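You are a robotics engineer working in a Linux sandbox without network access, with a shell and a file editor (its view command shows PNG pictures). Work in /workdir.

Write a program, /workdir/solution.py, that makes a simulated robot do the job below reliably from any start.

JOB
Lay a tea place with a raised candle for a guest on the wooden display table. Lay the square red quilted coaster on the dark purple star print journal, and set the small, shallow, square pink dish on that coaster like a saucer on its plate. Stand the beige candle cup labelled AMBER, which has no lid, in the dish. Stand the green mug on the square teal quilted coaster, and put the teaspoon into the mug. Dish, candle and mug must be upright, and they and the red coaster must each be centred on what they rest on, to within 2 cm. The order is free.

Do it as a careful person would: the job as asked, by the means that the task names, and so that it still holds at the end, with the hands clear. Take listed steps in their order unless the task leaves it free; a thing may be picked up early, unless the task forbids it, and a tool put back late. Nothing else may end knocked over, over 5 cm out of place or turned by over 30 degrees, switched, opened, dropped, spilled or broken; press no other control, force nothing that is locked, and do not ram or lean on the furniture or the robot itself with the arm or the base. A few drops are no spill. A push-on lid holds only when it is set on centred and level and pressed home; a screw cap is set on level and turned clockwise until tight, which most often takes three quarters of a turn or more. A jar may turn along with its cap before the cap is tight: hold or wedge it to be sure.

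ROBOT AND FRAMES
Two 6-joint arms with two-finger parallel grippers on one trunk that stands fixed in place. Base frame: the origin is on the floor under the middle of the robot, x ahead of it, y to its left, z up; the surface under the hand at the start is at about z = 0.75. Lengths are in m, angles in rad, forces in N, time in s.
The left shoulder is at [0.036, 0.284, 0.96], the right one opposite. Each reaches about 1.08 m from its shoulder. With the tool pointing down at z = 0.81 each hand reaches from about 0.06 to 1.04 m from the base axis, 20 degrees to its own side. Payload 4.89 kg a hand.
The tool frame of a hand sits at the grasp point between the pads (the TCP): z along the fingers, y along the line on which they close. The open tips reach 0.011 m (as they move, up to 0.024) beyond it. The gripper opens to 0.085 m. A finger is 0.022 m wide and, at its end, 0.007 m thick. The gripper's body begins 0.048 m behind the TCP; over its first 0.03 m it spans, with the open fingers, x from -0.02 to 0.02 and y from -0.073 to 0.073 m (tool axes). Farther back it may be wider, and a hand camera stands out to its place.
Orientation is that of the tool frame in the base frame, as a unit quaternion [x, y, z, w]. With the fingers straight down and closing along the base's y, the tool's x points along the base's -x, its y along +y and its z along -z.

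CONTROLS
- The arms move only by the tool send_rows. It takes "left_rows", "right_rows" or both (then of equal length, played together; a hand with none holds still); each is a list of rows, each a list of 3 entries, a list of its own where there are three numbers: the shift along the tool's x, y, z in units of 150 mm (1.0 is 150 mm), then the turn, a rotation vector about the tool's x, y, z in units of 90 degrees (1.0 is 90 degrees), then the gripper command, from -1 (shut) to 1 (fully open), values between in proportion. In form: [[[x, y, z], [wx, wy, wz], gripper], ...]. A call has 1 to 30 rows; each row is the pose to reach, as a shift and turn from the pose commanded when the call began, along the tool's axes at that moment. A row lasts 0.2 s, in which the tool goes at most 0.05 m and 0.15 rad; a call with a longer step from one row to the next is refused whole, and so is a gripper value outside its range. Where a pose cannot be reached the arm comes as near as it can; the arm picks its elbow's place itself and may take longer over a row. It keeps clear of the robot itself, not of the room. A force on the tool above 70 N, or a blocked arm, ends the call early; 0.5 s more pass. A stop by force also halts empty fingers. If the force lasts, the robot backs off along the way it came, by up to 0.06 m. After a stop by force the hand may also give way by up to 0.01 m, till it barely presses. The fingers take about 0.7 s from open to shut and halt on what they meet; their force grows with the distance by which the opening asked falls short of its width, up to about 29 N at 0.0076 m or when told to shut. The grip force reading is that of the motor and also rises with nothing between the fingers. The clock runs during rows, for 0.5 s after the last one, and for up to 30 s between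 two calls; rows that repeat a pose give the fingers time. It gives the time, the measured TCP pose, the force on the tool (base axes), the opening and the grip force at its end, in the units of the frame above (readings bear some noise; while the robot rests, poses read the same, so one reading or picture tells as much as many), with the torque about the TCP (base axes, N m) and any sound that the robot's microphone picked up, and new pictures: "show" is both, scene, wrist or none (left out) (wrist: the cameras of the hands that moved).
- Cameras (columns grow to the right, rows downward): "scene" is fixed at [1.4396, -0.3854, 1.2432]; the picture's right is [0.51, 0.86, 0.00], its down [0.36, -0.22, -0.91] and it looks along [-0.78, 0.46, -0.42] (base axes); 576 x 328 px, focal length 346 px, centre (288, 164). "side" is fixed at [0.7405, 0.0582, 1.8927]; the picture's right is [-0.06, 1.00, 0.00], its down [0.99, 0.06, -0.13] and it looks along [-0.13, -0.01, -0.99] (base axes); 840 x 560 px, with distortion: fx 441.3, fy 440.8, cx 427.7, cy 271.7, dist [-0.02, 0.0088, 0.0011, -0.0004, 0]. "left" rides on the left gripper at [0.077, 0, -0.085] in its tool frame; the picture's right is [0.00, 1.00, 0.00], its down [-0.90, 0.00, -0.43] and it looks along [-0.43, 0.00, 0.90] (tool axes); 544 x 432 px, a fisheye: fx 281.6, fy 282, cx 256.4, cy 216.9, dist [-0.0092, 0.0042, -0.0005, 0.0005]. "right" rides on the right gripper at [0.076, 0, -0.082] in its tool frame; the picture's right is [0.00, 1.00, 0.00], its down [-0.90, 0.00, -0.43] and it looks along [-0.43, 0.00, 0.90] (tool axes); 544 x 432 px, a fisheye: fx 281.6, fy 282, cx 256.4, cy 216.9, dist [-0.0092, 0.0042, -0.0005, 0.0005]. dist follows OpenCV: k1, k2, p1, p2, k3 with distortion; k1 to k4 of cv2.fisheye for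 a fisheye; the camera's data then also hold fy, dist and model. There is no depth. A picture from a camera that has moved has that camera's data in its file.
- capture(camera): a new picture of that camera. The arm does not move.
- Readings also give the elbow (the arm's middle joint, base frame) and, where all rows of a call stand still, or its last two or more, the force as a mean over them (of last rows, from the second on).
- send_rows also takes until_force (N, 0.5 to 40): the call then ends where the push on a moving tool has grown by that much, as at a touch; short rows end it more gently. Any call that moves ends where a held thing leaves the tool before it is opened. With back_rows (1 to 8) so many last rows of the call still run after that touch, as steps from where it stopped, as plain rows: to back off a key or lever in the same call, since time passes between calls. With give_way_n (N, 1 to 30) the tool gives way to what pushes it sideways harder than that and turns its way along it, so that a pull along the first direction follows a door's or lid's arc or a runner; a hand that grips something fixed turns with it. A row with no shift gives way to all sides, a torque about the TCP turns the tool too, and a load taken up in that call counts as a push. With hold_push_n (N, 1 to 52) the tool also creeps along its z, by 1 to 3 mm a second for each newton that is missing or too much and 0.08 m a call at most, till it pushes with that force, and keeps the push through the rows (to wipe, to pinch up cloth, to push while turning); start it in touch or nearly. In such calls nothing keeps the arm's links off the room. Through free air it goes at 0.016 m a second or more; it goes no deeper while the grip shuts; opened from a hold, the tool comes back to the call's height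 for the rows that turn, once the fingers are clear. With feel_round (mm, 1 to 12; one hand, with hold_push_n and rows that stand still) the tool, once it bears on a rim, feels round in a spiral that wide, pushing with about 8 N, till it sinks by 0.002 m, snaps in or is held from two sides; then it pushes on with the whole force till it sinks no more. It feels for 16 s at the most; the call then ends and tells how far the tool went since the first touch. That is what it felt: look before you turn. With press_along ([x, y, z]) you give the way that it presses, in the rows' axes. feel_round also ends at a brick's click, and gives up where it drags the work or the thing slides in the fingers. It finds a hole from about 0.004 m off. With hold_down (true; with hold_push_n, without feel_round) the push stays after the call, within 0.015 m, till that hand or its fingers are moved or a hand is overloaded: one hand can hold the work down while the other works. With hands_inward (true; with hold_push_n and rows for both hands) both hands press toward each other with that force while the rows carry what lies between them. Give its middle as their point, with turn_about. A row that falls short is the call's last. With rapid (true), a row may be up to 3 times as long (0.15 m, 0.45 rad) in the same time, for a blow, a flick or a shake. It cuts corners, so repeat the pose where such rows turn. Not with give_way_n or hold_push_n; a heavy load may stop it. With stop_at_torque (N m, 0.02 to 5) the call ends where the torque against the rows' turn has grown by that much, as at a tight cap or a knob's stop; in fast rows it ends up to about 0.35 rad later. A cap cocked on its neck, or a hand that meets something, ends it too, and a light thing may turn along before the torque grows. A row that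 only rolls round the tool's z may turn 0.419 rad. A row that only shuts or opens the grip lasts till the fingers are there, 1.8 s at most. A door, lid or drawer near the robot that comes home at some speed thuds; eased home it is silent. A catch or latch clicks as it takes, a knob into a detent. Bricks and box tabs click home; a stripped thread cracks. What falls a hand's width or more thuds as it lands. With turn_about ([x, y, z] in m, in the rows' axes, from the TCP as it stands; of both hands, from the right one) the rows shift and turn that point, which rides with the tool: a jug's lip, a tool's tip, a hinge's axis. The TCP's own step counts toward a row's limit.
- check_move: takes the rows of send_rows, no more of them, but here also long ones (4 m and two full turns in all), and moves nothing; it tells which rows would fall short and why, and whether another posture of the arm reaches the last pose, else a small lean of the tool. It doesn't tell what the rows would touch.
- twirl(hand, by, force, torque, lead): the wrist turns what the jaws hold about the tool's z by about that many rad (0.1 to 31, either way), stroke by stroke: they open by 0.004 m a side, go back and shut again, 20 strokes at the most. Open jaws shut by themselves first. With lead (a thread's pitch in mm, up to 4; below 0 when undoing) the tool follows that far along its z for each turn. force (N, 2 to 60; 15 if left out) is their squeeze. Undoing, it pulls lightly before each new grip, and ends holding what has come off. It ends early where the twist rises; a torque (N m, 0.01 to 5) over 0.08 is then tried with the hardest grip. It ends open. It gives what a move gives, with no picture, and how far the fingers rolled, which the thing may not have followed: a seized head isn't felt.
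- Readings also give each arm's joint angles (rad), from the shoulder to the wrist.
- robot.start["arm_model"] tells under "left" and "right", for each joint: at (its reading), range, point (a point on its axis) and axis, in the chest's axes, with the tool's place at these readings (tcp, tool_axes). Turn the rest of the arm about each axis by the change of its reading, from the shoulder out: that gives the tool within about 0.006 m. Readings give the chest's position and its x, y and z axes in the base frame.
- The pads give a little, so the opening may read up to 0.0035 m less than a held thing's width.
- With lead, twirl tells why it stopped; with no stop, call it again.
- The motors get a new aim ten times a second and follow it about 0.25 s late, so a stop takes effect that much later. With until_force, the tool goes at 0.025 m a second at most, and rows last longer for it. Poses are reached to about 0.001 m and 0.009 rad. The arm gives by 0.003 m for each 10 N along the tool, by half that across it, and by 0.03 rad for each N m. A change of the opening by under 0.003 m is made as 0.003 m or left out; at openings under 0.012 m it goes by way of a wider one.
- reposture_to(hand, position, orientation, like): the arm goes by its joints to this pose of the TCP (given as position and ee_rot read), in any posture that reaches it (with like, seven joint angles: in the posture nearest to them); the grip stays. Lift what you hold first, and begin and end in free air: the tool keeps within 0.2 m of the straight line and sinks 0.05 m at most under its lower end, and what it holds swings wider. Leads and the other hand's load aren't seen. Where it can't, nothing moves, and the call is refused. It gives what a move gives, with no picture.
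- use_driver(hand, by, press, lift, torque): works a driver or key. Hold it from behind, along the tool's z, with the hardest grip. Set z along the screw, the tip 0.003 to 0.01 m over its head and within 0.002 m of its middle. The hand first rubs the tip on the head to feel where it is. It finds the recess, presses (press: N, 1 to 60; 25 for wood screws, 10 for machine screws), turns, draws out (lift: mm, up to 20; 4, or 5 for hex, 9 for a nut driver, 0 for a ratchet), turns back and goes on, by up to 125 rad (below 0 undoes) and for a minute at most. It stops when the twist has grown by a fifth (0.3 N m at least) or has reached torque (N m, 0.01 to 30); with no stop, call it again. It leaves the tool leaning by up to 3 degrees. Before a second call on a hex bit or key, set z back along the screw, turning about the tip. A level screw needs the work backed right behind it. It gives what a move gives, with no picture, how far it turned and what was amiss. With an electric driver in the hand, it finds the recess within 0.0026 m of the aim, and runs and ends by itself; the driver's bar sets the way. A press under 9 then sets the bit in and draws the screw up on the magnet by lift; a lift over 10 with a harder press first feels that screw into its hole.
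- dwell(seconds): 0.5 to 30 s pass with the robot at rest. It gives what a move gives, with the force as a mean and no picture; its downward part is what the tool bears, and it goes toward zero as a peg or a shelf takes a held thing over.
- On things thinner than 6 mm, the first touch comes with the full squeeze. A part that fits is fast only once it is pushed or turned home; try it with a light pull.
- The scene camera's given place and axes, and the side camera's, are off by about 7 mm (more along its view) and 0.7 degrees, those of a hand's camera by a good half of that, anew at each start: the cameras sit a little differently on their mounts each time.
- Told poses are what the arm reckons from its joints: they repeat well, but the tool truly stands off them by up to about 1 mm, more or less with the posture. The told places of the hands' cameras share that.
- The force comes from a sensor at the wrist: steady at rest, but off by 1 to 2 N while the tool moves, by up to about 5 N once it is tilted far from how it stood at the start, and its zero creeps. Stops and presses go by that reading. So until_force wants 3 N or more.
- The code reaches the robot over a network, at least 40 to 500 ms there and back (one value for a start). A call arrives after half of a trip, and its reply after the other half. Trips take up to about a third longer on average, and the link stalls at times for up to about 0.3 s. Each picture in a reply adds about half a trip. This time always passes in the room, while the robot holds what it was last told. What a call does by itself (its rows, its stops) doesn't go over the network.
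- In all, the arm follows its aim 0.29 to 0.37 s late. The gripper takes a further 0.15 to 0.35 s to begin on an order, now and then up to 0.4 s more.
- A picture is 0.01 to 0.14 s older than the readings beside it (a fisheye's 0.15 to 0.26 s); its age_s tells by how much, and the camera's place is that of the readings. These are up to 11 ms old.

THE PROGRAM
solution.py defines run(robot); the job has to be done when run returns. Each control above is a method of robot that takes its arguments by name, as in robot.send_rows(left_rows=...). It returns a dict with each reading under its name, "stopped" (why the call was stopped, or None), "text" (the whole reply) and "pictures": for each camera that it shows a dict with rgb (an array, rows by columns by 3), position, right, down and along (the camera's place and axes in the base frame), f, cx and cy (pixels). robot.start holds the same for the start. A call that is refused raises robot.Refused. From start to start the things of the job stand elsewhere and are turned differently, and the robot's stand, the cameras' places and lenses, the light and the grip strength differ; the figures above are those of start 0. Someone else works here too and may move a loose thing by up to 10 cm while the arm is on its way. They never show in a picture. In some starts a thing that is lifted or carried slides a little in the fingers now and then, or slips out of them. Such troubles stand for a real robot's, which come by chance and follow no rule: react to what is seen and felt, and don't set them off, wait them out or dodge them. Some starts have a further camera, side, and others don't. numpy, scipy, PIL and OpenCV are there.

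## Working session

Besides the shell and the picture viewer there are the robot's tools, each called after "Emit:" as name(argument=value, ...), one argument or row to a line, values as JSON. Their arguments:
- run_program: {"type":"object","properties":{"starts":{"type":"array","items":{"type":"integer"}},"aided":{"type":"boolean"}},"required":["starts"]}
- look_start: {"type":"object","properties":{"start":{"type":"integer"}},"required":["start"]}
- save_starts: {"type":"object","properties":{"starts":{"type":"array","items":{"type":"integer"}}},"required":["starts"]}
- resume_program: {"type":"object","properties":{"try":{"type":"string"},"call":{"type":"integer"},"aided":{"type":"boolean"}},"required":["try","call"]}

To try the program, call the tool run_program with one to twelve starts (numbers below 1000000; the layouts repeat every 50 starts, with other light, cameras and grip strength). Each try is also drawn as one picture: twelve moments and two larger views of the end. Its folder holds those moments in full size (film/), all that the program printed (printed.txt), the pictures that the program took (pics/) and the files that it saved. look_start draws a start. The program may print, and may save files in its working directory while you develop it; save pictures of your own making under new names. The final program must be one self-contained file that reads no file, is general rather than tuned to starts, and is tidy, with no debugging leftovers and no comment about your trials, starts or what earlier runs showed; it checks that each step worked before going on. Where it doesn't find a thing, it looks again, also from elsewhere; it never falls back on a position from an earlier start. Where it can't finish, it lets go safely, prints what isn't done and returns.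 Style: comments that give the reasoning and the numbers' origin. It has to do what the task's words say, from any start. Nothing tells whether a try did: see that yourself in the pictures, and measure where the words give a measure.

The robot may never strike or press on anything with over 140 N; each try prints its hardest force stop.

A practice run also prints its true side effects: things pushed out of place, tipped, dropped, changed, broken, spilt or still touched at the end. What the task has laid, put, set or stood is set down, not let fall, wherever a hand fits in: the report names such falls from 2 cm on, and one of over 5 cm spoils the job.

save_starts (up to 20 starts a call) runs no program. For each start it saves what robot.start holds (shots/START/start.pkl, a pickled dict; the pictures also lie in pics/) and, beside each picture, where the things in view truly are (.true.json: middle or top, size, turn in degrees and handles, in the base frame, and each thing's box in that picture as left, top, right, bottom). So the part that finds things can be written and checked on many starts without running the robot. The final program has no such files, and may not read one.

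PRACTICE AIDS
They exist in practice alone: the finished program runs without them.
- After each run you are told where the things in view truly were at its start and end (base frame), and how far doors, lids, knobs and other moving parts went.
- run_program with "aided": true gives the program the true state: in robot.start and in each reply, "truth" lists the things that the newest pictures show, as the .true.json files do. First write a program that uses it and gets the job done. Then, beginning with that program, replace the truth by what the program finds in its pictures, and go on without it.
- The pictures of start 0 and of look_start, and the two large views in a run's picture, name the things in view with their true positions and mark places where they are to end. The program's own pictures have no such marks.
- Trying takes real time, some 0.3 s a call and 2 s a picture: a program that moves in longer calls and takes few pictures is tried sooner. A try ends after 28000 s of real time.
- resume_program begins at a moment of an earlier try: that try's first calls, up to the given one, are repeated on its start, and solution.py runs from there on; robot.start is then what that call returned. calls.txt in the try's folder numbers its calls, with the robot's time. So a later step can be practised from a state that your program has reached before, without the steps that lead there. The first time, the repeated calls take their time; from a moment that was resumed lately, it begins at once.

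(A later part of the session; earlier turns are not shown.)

```bash
cd /workdir; ls; ls dev src runs; wc -l src/*.py; cat solution.py | head -30
```

```text
dev
pics
runs
shots
solution.py
src
start0
view
dev:
__pycache__
aided.py
brief.py
build.py
cache_010_start0.pkl
cache_010_start12.pkl
cache_010_start21.pkl
cache_010_start27.pkl
cache_010_start3.pkl
canon.npy
closeups.py
cloud2_016_start1.pkl
cloud2_016_start12.pkl
cloud2_016_start19.pkl
cloud2_016_start27.pkl
cloud2_016_start3.pkl
cloud2_016_start33.pkl
cloud_014_start12.pkl
common.py
diag.py
ed.py
exp_clamp.py
exp_far.py
exp_links.py
f1.txt
f2.txt
feas.py
g_job_old.txt
mapview.py
mk_held.py
mont.py
offl.py
offs.pkl
recs.py
resume_red.py
slices.py
sol.py
src_old
stub_aided.py
t_bag.py
t_bias.py
t_bind.py
t_bind2.py
t_cand.py
t_cloud.py
t_dish.py
t_draw.py
t_far.py
t_far2.py
t_find.py
t_ghost.py
t_held.py
t_hit.py
t_hit2.py
t_insp.py
t_lean.py
t_map.py
t_mask.py
t_noway.py
t_noway2.py
t_replay.py
t_route.py
t_seat.py
t_slide.py
t_slide2.py
t_slide3.py
t_spoon.py
t_track.py
t_watch.py
t_watch2.py
t_watch3.py
w1.pkl
w1.txt
w2.pkl
w2.txt
xlib.py

runs:
003_start3
004_start14
005_start8
006_start0
006_start19
006_start27
006_start8
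007_start27
007_start34
008_start1
008_start3
009_start3
010_start0
010_start12
010_start21
010_start27
010_start3
010_start36
011_start27
012_start27
013_start27
014_start0
014_start12
014_start21
014_start27
014_start3
014_start36
015_start27
016_start1
016_start12
016_start19
016_start27
016_start3
016_start33
017_start27
018_start27
019_start2
020_start12
020_start4

src:
__pycache__
a_geom.py
b_view.py
c_things.py
cc_find.py
d_world.py
e_rig.py
f_plan.py
g_job.py
  223 src/a_geom.py
  225 src/b_view.py
  153 src/c_things.py
  203 src/cc_find.py
  136 src/d_world.py
  174 src/e_rig.py
  235 src/f_plan.py
  520 src/g_job.py
 1869 total
import sys
sys.path.insert(0,'/workdir/dev')
from exp_far import run
```

```bash
cd /workdir; cat src/g_job.py
```

```text
# ---------------------------------------------------------------- keeping track of the things

class Watcher(Rig):
    """The robot with its eyes open: it finds the things and notices when one has been moved."""

    # Where the survey looks from near by, as (hand, x, y, toward which side in degrees): the middle
    # of the table from four sides, which pins down the cameras' mounts, its sides and its far half.
    STATIONS = (("left", 0.53, 0.08, -90), ("left", 0.52, 0.3, 90), ("left", 0.5, 0.12, 130), ("left", 0.86, 0.04, -25),
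                ("right", 0.53, 0.02, 100), ("right", 0.52, -0.28, -90), ("right", 0.5, 0.0, -60), ("right", 0.9, 0.06, 20))
    ASIDE = pose((0, -STEREO_STEP / 2, 0))

    def __init__(self, robot):
        super().__init__(robot)
        self.things = self.world.things
        self.unsure = {}  # for each thing that wants a closer look, the frames in which it may be instead

    def note(self, name, frame, views):
        self.things[name] = facing_handle(frame, views) if name == "mug" else frame

    def stereo(self, hands):
        """For each hand a pair of views, from where it is and from a step beside that."""
        first = [self.view(hand) for hand in hands]
        self.move({hand: self.tool(hand) @ pose((0, STEREO_STEP, 0)) for hand in hands}, settle=3)
        return [(view, self.view(view.hand)) for view in first]

    def face(self, hand, target, azimuth, distance=0.3):
        """Bring a hand to where it sees the target from about that side. Returns whether it got there."""
        tool = self.viewpoint(hand, target, math.radians(azimuth), distance)
        if tool is not None:
            with suppress(Trouble):
                self.move({hand: self.route(hand, tool @ self.ASIDE)}, settle=3)
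                return True
        return False

    def survey(self):
        """Calibrate the cameras, find the things and map what else stands on the table."""
        pairs = []
        # Nothing may be known of the table yet, so the first looks are from the height at which
        # the hands start: one straight down and one ahead, at what is tall.
        for place, azimuth, tilt in (((0.45, 0.28, 1.1), 0, 0), ((0.5, 0.3, 1.19), -10, 55)):
            self.move({hand: pose(np.multiply(place, (1, side, 1)), tool_axes(*np.radians([side * azimuth, tilt]))) @ self.ASIDE
                       for hand, side in zip(HANDS, (1, -1))}, settle=3)
            pairs += self.stereo(HANDS)
        self.world.map_clutter(clutter_points(pairs))
        self.move(PARK)
        for hand, x, y, azimuth in self.STATIONS:
            self.park([OTHER[hand]])
            # A survey that is repeated looks from somewhat elsewhere.
            stray = self.random.uniform(-1, 1, 3) * (0.05, 0.05, 30) * bool(self.things)
            if self.face(hand, np.array([x + stray[0], y + stray[1], TABLE_Z]), azimuth + stray[2], 0.34):
                pairs += self.stereo([hand])
        views = [view for pair in pairs for view in pair]
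        calibrate(views, self.mounts)
        for name in ("mug", "candle", "dish", "journal", "teal", "red", "spoon"):  # tall ones hide low ones
            self.locate(name, views[::2])
        self.world.map_clutter(clutter_points(pairs))

    def locate(self, name, views):
        """Look for a thing all over the table."""
        fits = search(name, views, self.things)
        if name in self.things:
            fits.append(refind(name, self.things[name], views, self.things))
        fits = sorted((found for found in fits if found.match > 0.25), key=lambda found: -found.match)
        if fits and fits[0].match > SURE_MATCH and fits[0].blur < 0.001:
            self.note(name, fits[0].frame, views)
        else:
            self.unsure[name] = [found.frame for found in fits[:3]]

    def inspect(self, name):
        """Look for a thing from near by and from several sides, wherever it may be."""
        places = ([self.things[name]] if name in self.things else []) + self.unsure.pop(name)
        if name == "spoon" and "mug" in self.things:  # it may be in the mug, or have fallen beside it
            places += [spoon_in(self.things["mug"], 0.0, 62), levelled(self.things["mug"], TABLE_Z)]
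        best, best_views = Fit(None, 0.0, 0.0, 0.0), None
        for frame in places:
            near, far = HANDS if frame[1, 3] > 0 else HANDS[::-1]
            inward, views = -1 if near == "left" else 1, []
            for hand, azimuth in ((near, 60), (near, -40), (far, -60), (near, 150)):
                if best.match > SURE_MATCH:
                    break
                self.park([OTHER[hand]])
                if self.face(hand, frame[:3, 3] + SHAPES[name].height / 2 * UP, inward * azimuth):
                    views.append(self.view(hand))
                    if len(views) < 2:  # one picture leaves the distance open
                        continue
                    found = refind(name, frame, views, self.things)
                    # Much of a thing may be covered by now, so a weak match confirms its known place.
                    known = name in SEAT and name in self.things and apart(found.frame, self.things[name]) < 0.005
                    if found.match > max(best.match, 0.3 if known else FAIR_MATCH) and found.blur < 0.003:
                        best, best_views = found, list(views)
        if best_views:
            self.note(name, best.frame, best_views)
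            self.watch(best_views, name)
            self.world.map_clutter(self.world.cloud)
        else:
            self.things.pop(name, None)

    def watch(self, views, skip=None):
        """Check the things against new pictures. Returns their fits, and the names of those that moved."""
        fits, moved = {}, []
        for name in [name for name in SHAPES if name in self.things and name != skip]:
            found = fits[name] = refind(name, self.things[name], views, self.things)
            if found.match > SURE_MATCH and moved_by(name, found.frame, self.things[name]) > 0.005 + 3 * found.blur:
                self.unsure[name] = [self.things[name]]
                self.note(name, found.frame, views)
                moved.append(name)
        return fits, moved

    def follow(self, name, hands):
        """Look at a thing with these hands. Returns whether it, and all else, is where it was taken to be."""
        fits, moved = self.watch([self.view(hand) for hand in hands])
        if name and name not in moved and fits[name].blur < 0.004:
            if fits[name].match < FAIR_MATCH:
                self.unsure[name] = []
                return False
            self.things[name] = fits[name].frame
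        return not moved


# ---------------------------------------------------------------- handling them

# The clamp's force is far above the 2 N by which the readings waver, and the coaster is stiff.
CLAMP = dict(hold_push_n=16, hands_inward=True)


class Handler(Watcher):
    """The steps of moving a thing. Each one acts, checks, and raises Trouble if the check fails."""

    def rise(self, hands, by, speed):
        self.move({hand: shifted(self.tool(hand), by * UP) for hand in hands}, speed=speed)

    def lower(self, tools, beyond=0.0, speed=0.01):
        """Go down gently to these poses, or beyond. Returns how far above them a touch came, or None."""
        touched = self.play({hand: shifted(tool, -beyond * UP) for hand, tool in tools.items()}, speed=speed, until_force=4)
        return np.mean([self.tool(hand)[2, 3] - tool[2, 3] for hand, tool in tools.items()]) if touched else None

    def approach(self, plan):
        """Bring the hands over the thing, and see that all still stands as it did in the plan."""
        self.park()
        self.grip({hand: plan.opening for hand in plan.holds})
        for hand, tool in plan.tools(self.things[plan.name], HOVER).items():
            path = self.route(hand, tool)
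            # Before the fingers come down to the height of the mug, they look what is below.
            high = max(np.flatnonzero(path[:, 2, 3] > TABLE_Z + 0.135), default=0) + 1
            self.move({hand: path[:high]})
            if high < len(path):
                if not self.follow(None, [hand]):
                    raise Trouble("something has been moved")
                self.move({hand: path[high:]})
        if not self.follow(plan.name, plan.holds):
            raise Trouble("something has been moved")

    def pick(self, plan):
        """Take a thing with one hand."""
        frame, (hand,) = self.things[plan.name], plan.holds
        tool = plan.tools(frame)[hand]
        tips = tool[2, 3] - finger_drop(plan.opening, math.acos(min(1.0, -tool[2, 2])))
        above = frame[2, 3] + SHAPES[plan.name].height + 0.008 - tips
        self.move({hand: withdrawn(tool, above)}, speed=0.1)
        # The spoon's handle is so low that the table is felt first.
        touch = self.lower({hand: tool}, beyond=0.005 if plan.name == "spoon" else 0.0)
        if touch is not None:
            if touch > 0.003:
                raise Trouble("a finger met something on its way down")
            self.rise([hand], 0.0015, 0.02)
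        self.grip({hand: 0.0})
        self.check_width(plan)
        plan.holds[hand] = inverse(frame) @ self.tool(hand)

    def clamp(self, plan):
        """Take the red coaster between both hands."""
        frame = self.things["red"]

        def spread(by, lift):
            return {hand: tool @ pose((by, 0, 0)) for hand, tool in plan.tools(frame, lift).items()}

        play = float(np.clip(plan.gap / 2, 0.004, 0.007))
        self.move(spread(play, 0.024), speed=0.1)
        touch = self.lower(spread(play, -0.001), beyond=0.006)
        if touch is None and frame[2, 3] > TABLE_Z + 0.01:
            touch = 0.0  # it overhangs the journal, and the fingers are in the air
        if touch is None or touch > 0.003:
            raise Trouble("the fingers did not come down beside it")
        self.move(spread(play, touch), speed=0.02, settle=1)
        self.move(spread(0.0005, touch), speed=0.02)
        self.play({hand: self.tool(hand) for hand in HANDS}, settle=10, **CLAMP)
        self.check_width(plan)
        plan.holds = {hand: shifted(hold, touch * UP) for hand, hold in plan.holds.items()}
        self.things["red"] = self.held_frame(plan)

    def width(self, plan):
        if len(plan.holds) == 2:
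            return apart(self.tool("left"), self.tool("right"))
        return self.opening(*plan.holds)

    def check_width(self, plan):
        if not -min(0.005, 0.7 * plan.width) < self.width(plan) - plan.width < 0.005:
            raise Trouble("it is not in the fingers")

    def held_frame(self, plan):
        frames = [self.tool(hand) @ inverse(hold) for hand, hold in plan.holds.items()]
        if len(frames) == 1:
            return frames[0]
        middle = (self.tool("left") + self.tool("right"))[:3, 3] / 2
        height = middle[2] - plan.holds["left"][2, 3]
        return pose((*middle[:2], height), yaw_turn(yaw_of(frames[0] + frames[1])))

    def check_seat(self, plan, view):
        """See whether a vessel has slid in the fingers, and if so take note of how it sits now."""
        slide = slid_by(plan.name, self.held_frame(plan), view)
        if slide < 0.003:
            return False
        self.things[plan.name] = shifted(self.held_frame(plan), -slide * UP)
        hold = plan.holds[view.hand] = inverse(self.things[plan.name]) @ view.tool
        bite = SHAPES[plan.name].height - hold[2, 3] + finger_drop(plan.width, math.acos(min(1.0, -hold[2, 2])))
        if bite < 0.009:  # one more such slide and it would be out
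            raise Trouble("it has slid too far in the fingers")
        return True

    def shift(self, plan, frames, speed):
        """Move the held thing through these frames."""
        try:
            if len(plan.holds) == 2:
                self.bear(plan, frames)
            else:
                self.move(plan.tools(frames), speed=speed)
        finally:
            self.things[plan.name] = self.held_frame(plan)
        self.check_width(plan)

    def bear(self, plan, frames):
        """Move the clamped coaster, slowly, since the pressing hands follow it only so fast.

        The rows are counted along level axes at the coaster's middle, not along the hands' own,
        which yield to the clamp; and they take out most of any difference in the hands' heights.
        """
        now = self.held_frame(plan)
        frames = np.concatenate([now[None], np.reshape(frames, (-1, 4, 4))])
        paths = {}
        for hand, hold in plan.holds.items():
            sag = now[2, 3] + hold[2, 3] - self.tool(hand)[2, 3]
            paths[hand] = shifted(frames @ pose(axes=hold[:3, :3]), np.linspace(0, 0.7 * sag, len(frames))[:, None] * UP)
        origins = {hand: path[0] for hand, path in paths.items()}
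        middle = (now[:3, 3] - self.tool("right")[:3, 3]) @ origins["right"][:3, :3]
        stopped = self.send(rows_along(paths, 0.025, 1), origins, turn_about=middle.tolist(), **CLAMP)
        if stopped:
            raise Trouble(stopped.split(";")[0])

    def check_support(self, plan, views):
        """Make sure of what the load is to rest on. Returns the names of the things that have moved.

        The load hides much of it, so an idle hand looks too: from afar, and in doubt from near by.
        """
        support, idle = plan.support, [hand for hand in HANDS if hand not in plan.holds]
        fits, moved = self.watch(views + [self.view(hand) for hand in idle], plan.name)
        for hand in idle:
            if support not in moved and (fits[support].match < FAIR_MATCH or fits[support].blur > 0.003):
                if self.face(hand, self.things[support][:3, 3], -60 if hand == "left" else 60, 0.36):
                    fits, more = self.watch(views + [self.view(hand)], plan.name)
                    moved += more
                self.park([hand])
        found = fits[support]
        if found.match < 0.3 and found.blur < 0.004:
            self.unsure[support] = []
            raise Trouble(f"the {SHAPES[support].label} is not where it was")
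        if found.match > SURE_MATCH and found.blur < 0.002 and support not in moved:
            plan.goal = found.frame @ inverse(self.things[support]) @ plan.goal
            self.things[support] = found.frame
        return moved

    def review(self, plan, arrived):
        """Look at the load and at what is around it. Returns whether its way must be planned anew."""
        views = [self.view(hand) for hand in plan.holds]
        slid = SHAPES[plan.name].vessel and self.check_seat(plan, views[0])
        moved = self.check_support(plan, views) if arrived and plan.support else self.watch(views, plan.name)[1]
        if moved and plan.support:
            redirect(self.world, plan, goals_for(plan.name, self.things))
        return slid or bool(moved)

    def carry(self, plan, watchful=True):
        """Carry the held thing to just above its goal, stage by stage."""
        for _ in range(8):
            frames, count = carry_route(self.world, plan, self.random), 1
            if frames is None:
                raise Trouble("there is no clear way for it")
            while True:
                self.shift(plan, frames[:count], 0.04 if count == 1 else 0.1)
                frames = frames[count:]
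                if watchful and self.review(plan, not len(frames)):
                    break
                if not len(frames):
                    return
                count = next_stage(self.world, plan.name, frames)
        raise Trouble("its way kept changing")

    def set_down(self, plan):
        """Lower the held thing until it rests on its goal."""
        if len(plan.holds) == 2:  # the clamp cannot stop at a touch, but it has felt the table's height
            self.shift(plan, levelled(plan.goal, self.held_frame(plan)[2, 3]), 0.025)
            self.shift(plan, shifted(plan.goal, 0.001 * UP), 0.025)
            return
        # The candle has 2 mm of play in the dish; if it lands on the rim, it tries toward each corner.
        corners = 0.0026 * heading(yaw_of(self.things["dish"]) + np.pi / 4 + np.pi / 2 * np.array([0, 2, 1, 3])) \
            if plan.support == "dish" else ()
        for offset in (np.zeros(3), *corners):
            goal = shifted(plan.goal, offset)
            self.shift(plan, shifted(goal, (self.held_frame(plan)[2, 3] - goal[2, 3]) * UP), 0.05)
            if plan.name == "spoon":  # it turns in the fingers before its touch is felt, so it goes by height
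                touch = self.lower(plan.tools(goal), speed=0.025)
            else:
                touch = self.lower(plan.tools(goal), beyond=0.008)
            self.things[plan.name] = self.held_frame(plan)
            self.check_width(plan)
            if plan.name == "spoon" and (touch is None or touch < 0.025):
                return
            if touch is not None and touch > 0.005 and plan.name != "spoon":
                self.check_seat(plan, self.view(*plan.holds))
            if touch is not None and self.things[plan.name][2, 3] - goal[2, 3] < 0.009:
                return
            self.rise(plan.holds, 0.008, 0.03)
        raise Trouble("it did not come to rest where it should")

    def put_aside(self, plan):
        """Get rid of the load safely: on the nearest bare spot, or else right where it is."""
        with suppress(Trouble):
            self.check_width(plan)
            self.things[plan.name] = self.held_frame(plan)
            plan.goal = settled(plan.name, self.things[plan.name], self.things)
            with suppress(Trouble):
                redirect(self.world, plan, free_places(self.world, plan.name))
                self.carry(plan, watchful=False)
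            self.check_width(plan)
            here = self.held_frame(plan)
            ground = settled(plan.name, here, self.things)[2, 3]
            down = shifted(here, (ground - apply(here, SHAPES[plan.name].skin())[:, 2].min()) * UP)
            if len(plan.holds) == 2:
                self.shift(plan, down, 0.025)
            else:
                self.lower(plan.tools(down), beyond=0.004)
                self.things[plan.name] = self.held_frame(plan)

    def let_go(self, plan):
        if len(plan.holds) == 2:  # the arms are bent by the clamp, so it takes a few steps to undo
            for _ in range(4):
                self.play({hand: self.tool(hand) @ pose((0.004, 0, 0)) for hand in HANDS}, speed=0.02)
                if abs(self.width(plan) - plan.width) > 0.008:
                    break
        else:
            self.grip({hand: plan.opening for hand in plan.holds})
        self.move({hand: withdrawn(self.tool(hand), HOVER) for hand in plan.holds}, speed=0.08)
        self.follow(plan.name, plan.holds)

    def transfer(self, plan):
        """Move a thing as planned. Whatever happens, the hands end empty and above it."""
        self.approach(plan)
        try:
            if plan.name == "red":
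                self.clamp(plan)
            else:
                self.pick(plan)
            try:
                self.carry(plan)
                self.set_down(plan)
            except Exception:
                self.put_aside(plan)
                raise
        except Exception:
            self.things[plan.name] = settled(plan.name, self.things[plan.name], self.things)
            self.unsure[plan.name] = []
            raise
        finally:
            self.let_go(plan)

    def slide(self, plan):
        """Draw the red coaster along the table under two fingertips."""
        self.approach(plan)
        start = self.things["red"]
        try:
            self.move(plan.tools(start, 0.024), speed=0.1)
            touch = self.lower(plan.tools(start), beyond=0.004)
            if touch is None or touch > SHAPES["journal"].height:  # it may lie askew on the journal
                raise Trouble("the fingers did not come down on it")
            self.play({hand: self.tool(hand) for hand in plan.holds}, settle=4, hold_push_n=5)
            self.play(plan.tools(between(start, plan.goal, np.linspace(0.25, 1, 4)), touch), speed=0.025, hold_push_n=5)
            self.things["red"] = plan.goal
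        finally:
            self.let_go(plan)


# ---------------------------------------------------------------- the job

class Job(Handler):
    """Does whatever the latest pictures show to be left, until nothing is or nothing helps."""

    TRIES, SURVEYS = 12, 5  # for each thing, and in all

    def __init__(self, robot):
        super().__init__(robot)
        self.failures, self.surveys = dict.fromkeys(SUPPORT, 0), 0

    def placed(self, name):
        """Whether a thing is where the job wants it; the job's 2 cm are cut for errors of sight."""
        support = SUPPORT[name]
        if name not in self.things or support not in self.things or (support in SUPPORT and not self.placed(support)):
            return False
        frame, under = self.things[name], self.things[support]
        if name == "spoon":
            return leans(frame) and apart(frame, under) < SHAPES["mug"].corner
        if name == "mug":  # by its axis, and by its middle with the handle
            return max(apart(frame, under), apart(frame @ pose((0.0185, 0, 0)), under)) < 0.017
        return apart(frame, under) < (0.006 if name == "candle" else 0.012)

    def left(self):
        return [name for name in SUPPORT if not self.placed(name)]

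    def plan(self, name, goals):
        return plan_move(self.world, name, goals, self.random, 0.002 * min(self.failures[name], 4))

    def put_away(self, name, shun):
        """Move a thing to a bare spot away from the things named in shun. Returns whether it could."""
        plan = self.plan(name, free_places(self.world, name, [other for other in shun if other in self.things]))
        if plan is None or apart(plan.goal, self.things[name]) < 0.03:
            return False
        self.transfer(plan)
        return True

    def make_room(self, name):
        """Move aside a thing that is not yet placed and stands close to this one or to its goal."""
        ends = (name, SUPPORT[name])
        # A spoon that has dropped beside the mug is only reached once the mug is gone.
        if name == "spoon" and apart(self.things["spoon"], self.things["mug"]) < 0.13 and self.put_away("mug", ("spoon", "teal")):
            return
        for other in ("spoon", "candle", "mug", "dish"):
            if other in self.things and other not in ends and not self.placed(other) \
                    and min(apart(self.things[other], self.things[end]) for end in ends) < 0.19 and self.put_away(other, ends):
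                return

    def put(self, name):
        """Move one thing to where it belongs."""
        if name == "mug" and "spoon" in self.things and not leans(self.things["spoon"]) \
                and SHAPES["spoon"].distance(self.things["spoon"], self.things["teal"][:3, 3]) < 0.085:
            self.put_away("spoon", ("teal", "mug"))  # else the mug would stand on it or over it
        plan = self.plan(name, goals_for(name, self.things))
        for _ in range(3 if name == "red" else 0):  # the clamp wants 10 mm of play beside the coaster
            slide = plan_slide(self.world) if plan is None or plan.gap < 0.01 else None
            if slide is None:
                break
            self.slide(slide)
            plan = self.plan(name, goals_for(name, self.things))
        if plan is None:
            if self.failures[name]:
                self.make_room(name)
            raise Trouble("there is no room to handle it")
        self.transfer(plan)
        if name in ("candle", "spoon"):  # these finish a stack, which is then looked at from all round
            self.unsure[name] = []

    def look_around(self):
        """Survey the table; after the first time the hands may be anywhere, so they are parked first."""
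        if self.surveys:
            self.park()
        self.surveys += 1
        self.survey()

    def look_closer(self, name):
        """Inspect a thing. A dropped spoon that is not found most likely stands against the mug."""
        dropped = name == "spoon" and name in self.things and not leans(self.things[name])
        self.inspect(name)
        if dropped and name not in self.things and self.placed("mug") and self.put_away("mug", ("teal",)):
            self.unsure[name] = [self.things["teal"]]

    def step(self):
        """Do the next thing that there is to do. Returns whether to go on."""
        if self.unsure:
            self.look_closer(min(self.unsure, key=list(SHAPES).index))
            return True
        if self.world.top is None and len(self.things) > 3:
            self.world.top = Delaunay([frame[:2, 3] for frame in self.things.values()], qhull_options="QJ")
        left = self.left()
        if not left:
            self.park()
            return not self.follow(None, HANDS)
        due = [name for name in left if SUPPORT[name] not in left and self.failures[name] < self.TRIES]
        ready = [name for name in due if name in self.things and SUPPORT[name] in self.things and self.world.top]
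        if not ready:
            if not due or self.surveys >= self.SURVEYS:
                return False
            self.look_around()
            return True
        name = min(ready, key=self.failures.get)
        try:
            self.put(name)
        except Trouble as trouble:
            print(f"{SHAPES[name].label}: {trouble}")
        if not self.placed(name):
            self.failures[name] += 1
            if self.failures[name] % 4 == 0 and self.surveys < self.SURVEYS:
                self.look_around()  # the map of what is in the way may be out of date
        return True

    def work(self):
        for _ in range(120):
            try:
                if not self.step():
                    break
            except Exception as trouble:  # whatever went wrong, the hands are empty and can look again
                print(trouble)
        with suppress(Trouble):
            self.park()


def run(robot):
    job = Job(robot)
    job.work()
    for name in job.left():
        print(f"Not done: the {SHAPES[name].label} is not seen in its place on the {SHAPES[SUPPORT[name]].label}.")
    if not job.left():
        print("The tea place is laid.")
```

```bash
cd /workdir; cat src/a_geom.py src/d_world.py
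```

```text
import itertools
import math
from collections import namedtuple
from contextlib import suppress
from dataclasses import dataclass

import cv2
import numpy as np
from scipy import ndimage, optimize
from scipy.spatial import Delaunay
from scipy.spatial.transform import Rotation

HANDS = ("left", "right")
OTHER = {"left": "right", "right": "left"}
UP = np.array([0.0, 0.0, 1.0])
TABLE_Z = 0.75  # given; wherever a millimetre counts, the height is felt
OPEN = 0.085    # the jaws' full opening


# ---------------------------------------------------------------- poses
# A pose is a 4 x 4 matrix; most functions take stacks of them.

def unit(v):
    return v / np.maximum(np.linalg.norm(v, axis=-1, keepdims=True), 1e-12)


def pose(position=(0, 0, 0), axes=np.eye(3)):
    position, axes = np.asarray(position, float), np.asarray(axes, float)
    out = np.zeros(np.broadcast_shapes(position.shape[:-1], axes.shape[:-2]) + (4, 4))
    out[..., :3, :3], out[..., :3, 3], out[..., 3, 3] = axes, position, 1.0
    return out


def turn(vector):
    vector = np.asarray(vector, float)
    return Rotation.from_rotvec(vector.reshape(-1, 3)).as_matrix().reshape(vector.shape + (3,))


def turn_vector(axes):
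    return Rotation.from_matrix(axes.reshape(-1, 3, 3)).as_rotvec().reshape(axes.shape[:-1])


def yaw_turn(angle):
    return turn(np.multiply.outer(angle, UP))


def yaw_of(frame):
    return np.arctan2(frame[..., 1, 0], frame[..., 0, 0])


def heading(angle):
    return np.stack([np.cos(angle), np.sin(angle), np.zeros_like(angle, float)], -1)


def wrap(angle, period=2 * np.pi):
    return (angle + period / 2) % period - period / 2


def inverse(frame):
    back = np.swapaxes(frame[..., :3, :3], -1, -2)
    return pose(-np.einsum("...ij,...j->...i", back, frame[..., :3, 3]), back)


def apply(frame, points):
    """Points (n, 3) given in a frame, or in each of a stack of frames."""
    return points @ np.swapaxes(frame[..., :3, :3], -1, -2) + frame[..., None, :3, 3]


def shifted(frame, by):
    return pose(frame[..., :3, 3] + by, frame[..., :3, :3])


def tool_axes(azimuth, tilt=0.0, flip=0.0):
    """Fingers leaning by tilt from straight down toward the azimuth, closing on a level line.

    The hand camera is behind the fingers and looks toward the azimuth; flip = 1 turns the
    tool half round, which brings the camera to the upper side of a leaning hand.
    """
    lean = turn(np.multiply.outer(-np.asarray(tilt, float), [0.0, 1.0, 0.0]))
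    return yaw_turn(azimuth) @ lean @ np.diag([-1.0, 1.0, -1.0]) @ yaw_turn(np.pi * np.asarray(flip))


def withdrawn(tools, lift):
    """Tool poses raised by lift. A leaning hand backs off too, at half its lean: that spares reach."""
    way = UP - tools[..., :3, 2]
    return shifted(tools, lift * way / way[..., 2:])


def levelled(frame, height):
    return pose((*frame[:2, 3], height), yaw_turn(yaw_of(frame)))


def between(a, b, shares):
    """Poses on the straight way from a to b; the shares become the last axis of the stack."""
    shares = np.asarray(shares, float)[:, None]
    swing = turn_vector(b[..., :3, :3] @ np.swapaxes(a[..., :3, :3], -1, -2))
    way = b[..., :3, 3] - a[..., :3, 3]
    return pose(a[..., None, :3, 3] + shares * way[..., None, :],
                turn(shares * swing[..., None, :]) @ a[..., None, :3, :3])


def grid(*choices):
    """All combinations of the choices, as one flat array for each."""
    return [c.ravel() for c in np.meshgrid(*[np.asarray(c, float) for c in choices], indexing="ij")]


# ---------------------------------------------------------------- the arm's shape

def fingertip(opening):
    """How far the tips reach past the TCP: they swing on 57 mm links, 11 mm open, 24 mm shut."""
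    return math.sqrt(0.057 ** 2 - (opening / 2 - 0.006) ** 2) - 0.0327


def hand_balls(opening):
    """The hand as balls (x, y, z, radius) in tool axes, measured in the other hand's pictures."""
    tip, half = fingertip(opening), opening / 2
    balls = []
    for side in (-1, 1):
        for x in (-0.0075, 0.0, 0.0075):  # a pad, 22 x 7 mm at its end
            balls.append((x, side * (half + 0.0035), tip - 0.0035, 0.0035))
        for x, back in itertools.product((-0.0045, 0.0045), (0.014, 0.028)):  # the finger behind it
            balls.append((x, side * (half + 0.007), tip - back, 0.007))
        knuckle = np.array([0.0, side * (half + 0.016), tip - 0.046, 0.015])
        elbow = np.array([0.0, side * (0.05 + half * 0.2), -0.06 - half * 0.55, 0.014])
        balls += [knuckle, (knuckle + elbow) / 2, elbow]
        balls.append((0.0, side * 0.018, -0.066, 0.02))  # the palm
    balls += [(0.0, 0.0, z, 0.04) for z in (-0.1, -0.13, -0.16)]
    balls += [(0.079, 0.0, -0.096, 0.022), (0.055, 0.0, -0.11, 0.012)]  # camera and stalk
    balls.append((-0.04, 0.0, -0.097, 0.024))  # a box on the body's other side
    return np.array(balls)


class Arm:
    """Closed-form kinematics. The right arm is solved as the mirror image of the left one."""

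    # Balls along the links: (from point, to point, shares of the way, radius), with the points of
    # Arm.skeleton. The radii are measured by touch; the forearm reaches 2 cm farther than it looks.
    LINKS = ((0, 1, np.linspace(0.3, 1, 5), 0.056), (1, 2, (0.5, 1.0), 0.058),
             (2, 3, np.linspace(0.15, 1, 9), 0.062), (3, 4, (0.35, 0.7), 0.04),
             (4, 5, (-0.28, 0.0, 0.35, 0.7), 0.041), (5, 6, (-0.12, 0.0, 0.12, 0.24), 0.041))
    LONG_LINK_BALLS = 16  # so many of them are on the upper arm and the forearm

    def __init__(self, hand, start):
        model = start["arm_model"][hand]
        self.mirror = np.array([1.0, 1.0 if hand == "left" else -1.0, 1.0])
        point = np.array(model["point"]) * self.mirror
        across = np.array(model["axis"][1]) * self.mirror * self.mirror[1]
        along_tool = np.array(model["tool_axes"][2]) * self.mirror
        self.base = point[0] + np.array(start["chest position"]) * self.mirror
        self.limits = np.delete(np.array(model["range"]), 2, axis=0)  # the third entry is no joint
        self.offsets = [(point[k] - point[0]) @ across for k in (1, 3, 5)]
        self.upper = np.linalg.norm(np.cross(point[3] - point[1], across))
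        self.fore = np.linalg.norm(np.cross(point[4] - point[3], across))
        to_tcp = np.array(model["tcp"]) * self.mirror - point[5]
        self.tool = to_tcp @ along_tool
        self.wrist = np.linalg.norm(np.cross(to_tcp, along_tool))

    def _mirrored(self, frame):
        signs = np.append(self.mirror, 1.0)
        return frame * signs[:, None] * signs

    def skeleton(self, joints):
        """Shoulder, both ends of the elbow, three wrist points and TCP; and the tool's pose."""
        q = [joints[..., k, None] for k in range(6)]
        ahead = heading(-joints[..., 0])
        across = np.cross(UP, ahead)

        def slope(angle):
            return np.sin(angle) * ahead + np.cos(angle) * UP

        shoulder = self.base + self.offsets[0] * across
        elbow = self.base + self.offsets[1] * across + self.upper * slope(q[1])
        wrist1 = elbow + self.fore * slope(q[1] + q[2])
        wrist2 = wrist1 + (self.offsets[2] - self.offsets[1]) * across
        axis5 = slope(q[1] + q[2] - q[3] + np.pi / 2)
        wrist3 = wrist2 + self.wrist * axis5
        z = np.cross(across, axis5) * np.sin(q[4]) - across * np.cos(q[4])
        x = np.cross(z, axis5) * np.sin(q[5]) - axis5 * np.cos(q[5])
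        tcp = wrist3 + self.tool * z
        points = [shoulder, shoulder + self.upper * slope(q[1]), elbow, wrist1, wrist2, wrist3, tcp]
        tool = pose(tcp, np.stack([x, np.cross(z, x), z], -1))
        return np.stack(points, -2) * self.mirror, self._mirrored(tool)

    def solve(self, tool):
        """Joint angles in the posture the arm starts in, and the reach to spare in m.

        The spare is negative where the pose is out of reach, close to a joint's end, or close to
        the wrist's singular line; a radian counts as 0.2 m in it.
        """
        tool = self._mirrored(tool)
        x, z = tool[..., :3, 0], tool[..., :3, 2]
        wrist3 = tool[..., :3, 3] - self.tool * z - self.base
        radius = np.maximum(np.hypot(wrist3[..., 0], wrist3[..., 1]), 0.2)
        q1 = np.arcsin(self.offsets[2] / radius) - np.arctan2(wrist3[..., 1], wrist3[..., 0])
        ahead = heading(-q1)
        across = np.cross(UP, ahead)
        axis5 = unit(np.cross(z, across))
        wrist2 = wrist3 - self.wrist * axis5
        out, high = (wrist2 * ahead).sum(-1), wrist2[..., 2]
        span = np.hypot(out, high)
        bend = (span ** 2 - self.upper ** 2 - self.fore ** 2) / (2 * self.upper * self.fore)
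        q3 = np.arccos(np.clip(bend, -1, 1))
        q2 = np.arctan2(out, high) - np.arctan2(self.fore * np.sin(q3), self.upper + self.fore * np.cos(q3))
        middle = self.limits[3].mean()
        q4 = middle + wrap(q2 + q3 + np.pi / 2 - np.arctan2((axis5 * ahead).sum(-1), axis5[..., 2]) - middle)
        q5 = np.arccos(np.clip(-(z * across).sum(-1), -1, 1))
        q6 = np.arctan2((x * np.cross(z, axis5)).sum(-1), -(x * axis5).sum(-1))
        joints = np.stack([q1, q2, q3, q4, q5, q6], -1)
        room = np.minimum(joints - self.limits[:, 0], self.limits[:, 1] - joints)
        room[..., 2] = self.limits[2, 1] - q3  # the stretched end is covered by the span
        room[..., 4] = np.minimum(q5, np.pi - q5) - 0.25
        spare = np.minimum(self.upper + self.fore - span - 0.002, 0.2 * (room.min(-1) - 0.03))
        return joints, np.minimum(spare, radius - 0.21)

    def link_balls(self, joints):
        """Middles (..., n, 3) and radii (n,) of the balls that cover the links."""
        points, _ = self.skeleton(joints)
        middles, radii = [], []
        for a, b, shares, radius in self.LINKS:
            for share in shares:
                middles.append(points[..., a, :] + share * (points[..., b, :] - points[..., a, :]))
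                radii.append(radius)
        return np.stack(middles, -2), np.array(radii)


# ---------------------------------------------------------------- what is in the way

def clutter_points(pairs):
    """Surface points above the table (x, y, z, area seen), without those that other views refute."""
    clouds, ranges = [], []
    for a, b in pairs:
        points = stereo_points(a, b)
        distance = np.linalg.norm(points - a.frame[:3, 3], axis=-1)
        column, row = np.clip(np.round(a.project(points)), 0, np.array(a.valid.shape[::-1]) - 1).astype(int).T
        image = np.full(a.valid.shape, np.inf, np.float32)
        np.minimum.at(image, (row, column), distance)
        image = cv2.erode(image, np.ones((3, 3)))
        ranges.append(np.where(np.isfinite(image), image, 0).astype(np.float32))
        # Stereo's error grows with the square of the distance: about 1 cm at 0.6 m.
        keep = ((points[:, 2] > TABLE_Z + 0.008 + 0.05 * distance ** 2) & (distance < 0.8)
                & (points[:, :2] > AREA_LOW).all(-1) & (points[:, :2] < AREA_HIGH).all(-1))
        clouds.append(np.column_stack([points, 2 * (np.minimum(distance, 0.5) / a.focal[0]) ** 2])[keep][::2])
    cloud = np.concatenate(clouds)
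    points, backed, refuted = cloud[:, :3], np.zeros(len(cloud)), np.zeros(len(cloud))
    for (a, b), image in zip(pairs, ranges):
        distance = np.linalg.norm(points - a.frame[:3, 3], axis=-1)
        seen, valid = a.at(points, image, cv2.INTER_NEAREST)
        slack = 0.008 + 0.07 * distance ** 2
        backed += valid & (np.abs(seen - distance) < slack)
        refuted += 0.6 * (valid & (seen > distance + 2 * slack))
        for view in (a, b):  # bare wood behind a point shows that nothing is there
            wood, valid = view.at(points, cv2.erode(view.like("wood"), np.ones((3, 3))))
            refuted += 0.6 * (valid & (wood > 0.6))
    return cloud[backed > refuted]


def specks(mask, size):
    """Where a mask has spots of fewer cells than this, counting a seam of one cell round each."""
    spots = ndimage.label(ndimage.binary_dilation(mask))[0]
    return np.bincount(spots.ravel())[spots] < size


class World:
    """The job's things as shapes, all else as a map of distances, and the robot itself."""

    CELL, HEIGHT = 0.005, 0.42

    def __init__(self, arms):
        self.arms, self.things, self.cloud, self.clutter = arms, {}, None, None
        self.top = None  # a stretch of the table top that is known to bear things
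        self.patch = Patch(AREA_LOW, AREA_HIGH, self.CELL)

    def map_clutter(self, cloud):
        """Turn surface points into a map of distances. Whatever lies under a surface is solid."""
        for shape, frame in solids(self.things):
            local = apply(inverse(frame), cloud[:, :3])
            hovering = (shape.plan_distance(local) < 0.006) & (local[:, 2] < shape.height + 0.05)
            cloud = cloud[(shape.distance(frame, cloud[:, :3]) > 0.016) & ~hovering]
        self.cloud, levels = cloud, np.arange(0, self.HEIGHT, self.CELL)
        index = np.round((cloud[:, :3] - (*self.patch.low, TABLE_Z)) / self.CELL).astype(int)
        area = np.zeros(self.patch.shape + levels.shape, np.float32)
        np.add.at(area, tuple(np.minimum(index, np.array(area.shape) - 1).T), cloud[:, 3] / self.CELL ** 2)
        # A true surface fills its cells about once over; stray points are thin or lie beside it.
        near = ndimage.gaussian_filter(area, 0.6)
        solid = (ndimage.uniform_filter(area, 3) > 0.1) & (near > 0.4 * ndimage.maximum_filter(near, 5))
        # Small patches high in the air, with nothing to stand on within 5 cm, are false matches.
        high = levels > 0.2
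        footed = ndimage.maximum_filter(solid[..., (levels > 0.1) & ~high].any(-1), 21)
        solid &= ~(high & (specks(solid[..., high].any(-1), 60) & ~footed)[..., None])
        heights = (solid * levels).max(-1)
        heights = np.maximum(heights, ndimage.grey_closing(heights, 3))
        heights[specks(heights > 0, 24) & (heights < 0.2)] = 0  # and so are lone low ones
        heights[heights > 0.25] = self.HEIGHT  # thin handles and levers may stand on what is tall
        solid = (levels <= heights[..., None]) & (heights[..., None] > 0)
        self.clutter = np.float32(ndimage.distance_transform_edt(~solid) * self.CELL) if solid.any() else None

    def room(self, points, skip=()):
        """Each point's distance to the clutter and to the job's things, up to 0.15 m."""
        room = np.full(points.shape[:-1], 0.15)
        if self.clutter is not None:
            index = (points.reshape(-1, 3) - (*self.patch.low, TABLE_Z)).T / self.CELL
            mapped = ndimage.map_coordinates(self.clutter, index, order=1, mode="nearest").reshape(room.shape)
            room = np.minimum(room, mapped)
        for shape, frame in solids(self.things, skip):
            near = ((points - frame[:3, 3]) ** 2).sum(-1) < 0.22 ** 2
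            room[near] = np.minimum(room[near], shape.distance(frame, points[near]))
        return room

    def over_top(self, frames):
        return self.top.find_simplex(frames[..., :2, 3]) >= 0

    def robot_balls(self, hand, tools, opening):
        """The hand's and then the links' balls (..., n, 4) at these poses, and the reach to spare."""
        joints, spare = self.arms[hand].solve(tools)
        links, link_radii = self.arms[hand].link_balls(joints)
        own = hand_balls(opening)
        middles = np.concatenate([apply(tools, own[:, :3]), links], -2)
        radii = np.broadcast_to(np.concatenate([own[:, 3], link_radii]), middles.shape[:-1])
        return np.concatenate([middles, radii[..., None]], -1), spare

    def clearance(self, hand, tools, opening, other, touching=(), skip=()):
        """The least gap, in m, between an arm and anything else, for a stack of tool poses.

        other holds the other arm's balls. The fingers may come close to the table and to the
        things named in touching; things in skip are left out. A pose out of reach gives -1.
        """
        flat = tools.reshape(-1, 4, 4)
        result = np.full(len(flat), -1.0)
        reached = np.flatnonzero(self.arms[hand].solve(flat)[1] > 0)
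        other = np.broadcast_to(other, tools.shape[:-2] + other.shape[-2:]).reshape((-1,) + other.shape[-2:])
        for some in np.array_split(reached, 1 + len(reached) // 1000):
            if len(some):
                result[some] = self._gaps(hand, flat[some], opening, other[some], touching, skip)
        return result.reshape(tools.shape[:-2])

    def _gaps(self, hand, tools, opening, other, touching, skip):
        balls, spare = self.robot_balls(hand, tools, opening)
        middles, radii = balls[..., :3], balls[0, :, 3]
        finger = radii < 0.01
        room = np.minimum(self.room(middles, (*skip, *touching)), middles[..., 2] - TABLE_Z + 0.03 * finger)
        for name in touching:  # the hand is placed by this thing, so a gap to it is worth three of others
            gap = SHAPES[name].distance(self.things[name], middles[:, ~finger]) - radii[~finger]
            room[:, ~finger] = np.minimum(room[:, ~finger], radii[~finger] + 3 * gap)
        # The robot's own crossbar ends at x = 0.17 m, z = 0.81 m; its mast stands at the origin.
        room = np.minimum(room, np.maximum(middles[..., 0] - 0.17, middles[..., 2] - 0.81))
        room = np.minimum(room, np.hypot(middles[..., 0], middles[..., 1]) - 0.05)
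        gaps = np.minimum((room - radii).min(-1), spare + 0.01)
        # The robot keeps about a centimetre from itself of its own accord, so that is left free.
        in_hand = np.arange(len(radii)) < len(hand_balls(opening))
        long_links = balls[:, ~in_hand][:, :Arm.LONG_LINK_BALLS]
        return np.minimum.reduce([gaps, ball_gap(balls[:, ~finger], other[:, other[0, :, 3] > 0.01]) - 0.01,
                                  ball_gap(balls[:, in_hand & ~finger], long_links) - 0.01])


def ball_gap(a, b):
    """The least gap between two sets of balls, for each entry of a stack."""
    square = (a[..., :3] ** 2).sum(-1)[..., None] + (b[..., :3] ** 2).sum(-1)[..., None, :] \
        - 2 * a[..., :3] @ np.swapaxes(b[..., :3], -1, -2)
    return (np.sqrt(np.maximum(square, 0)) - a[..., 3, None] - b[..., None, :, 3]).min((-1, -2))
```

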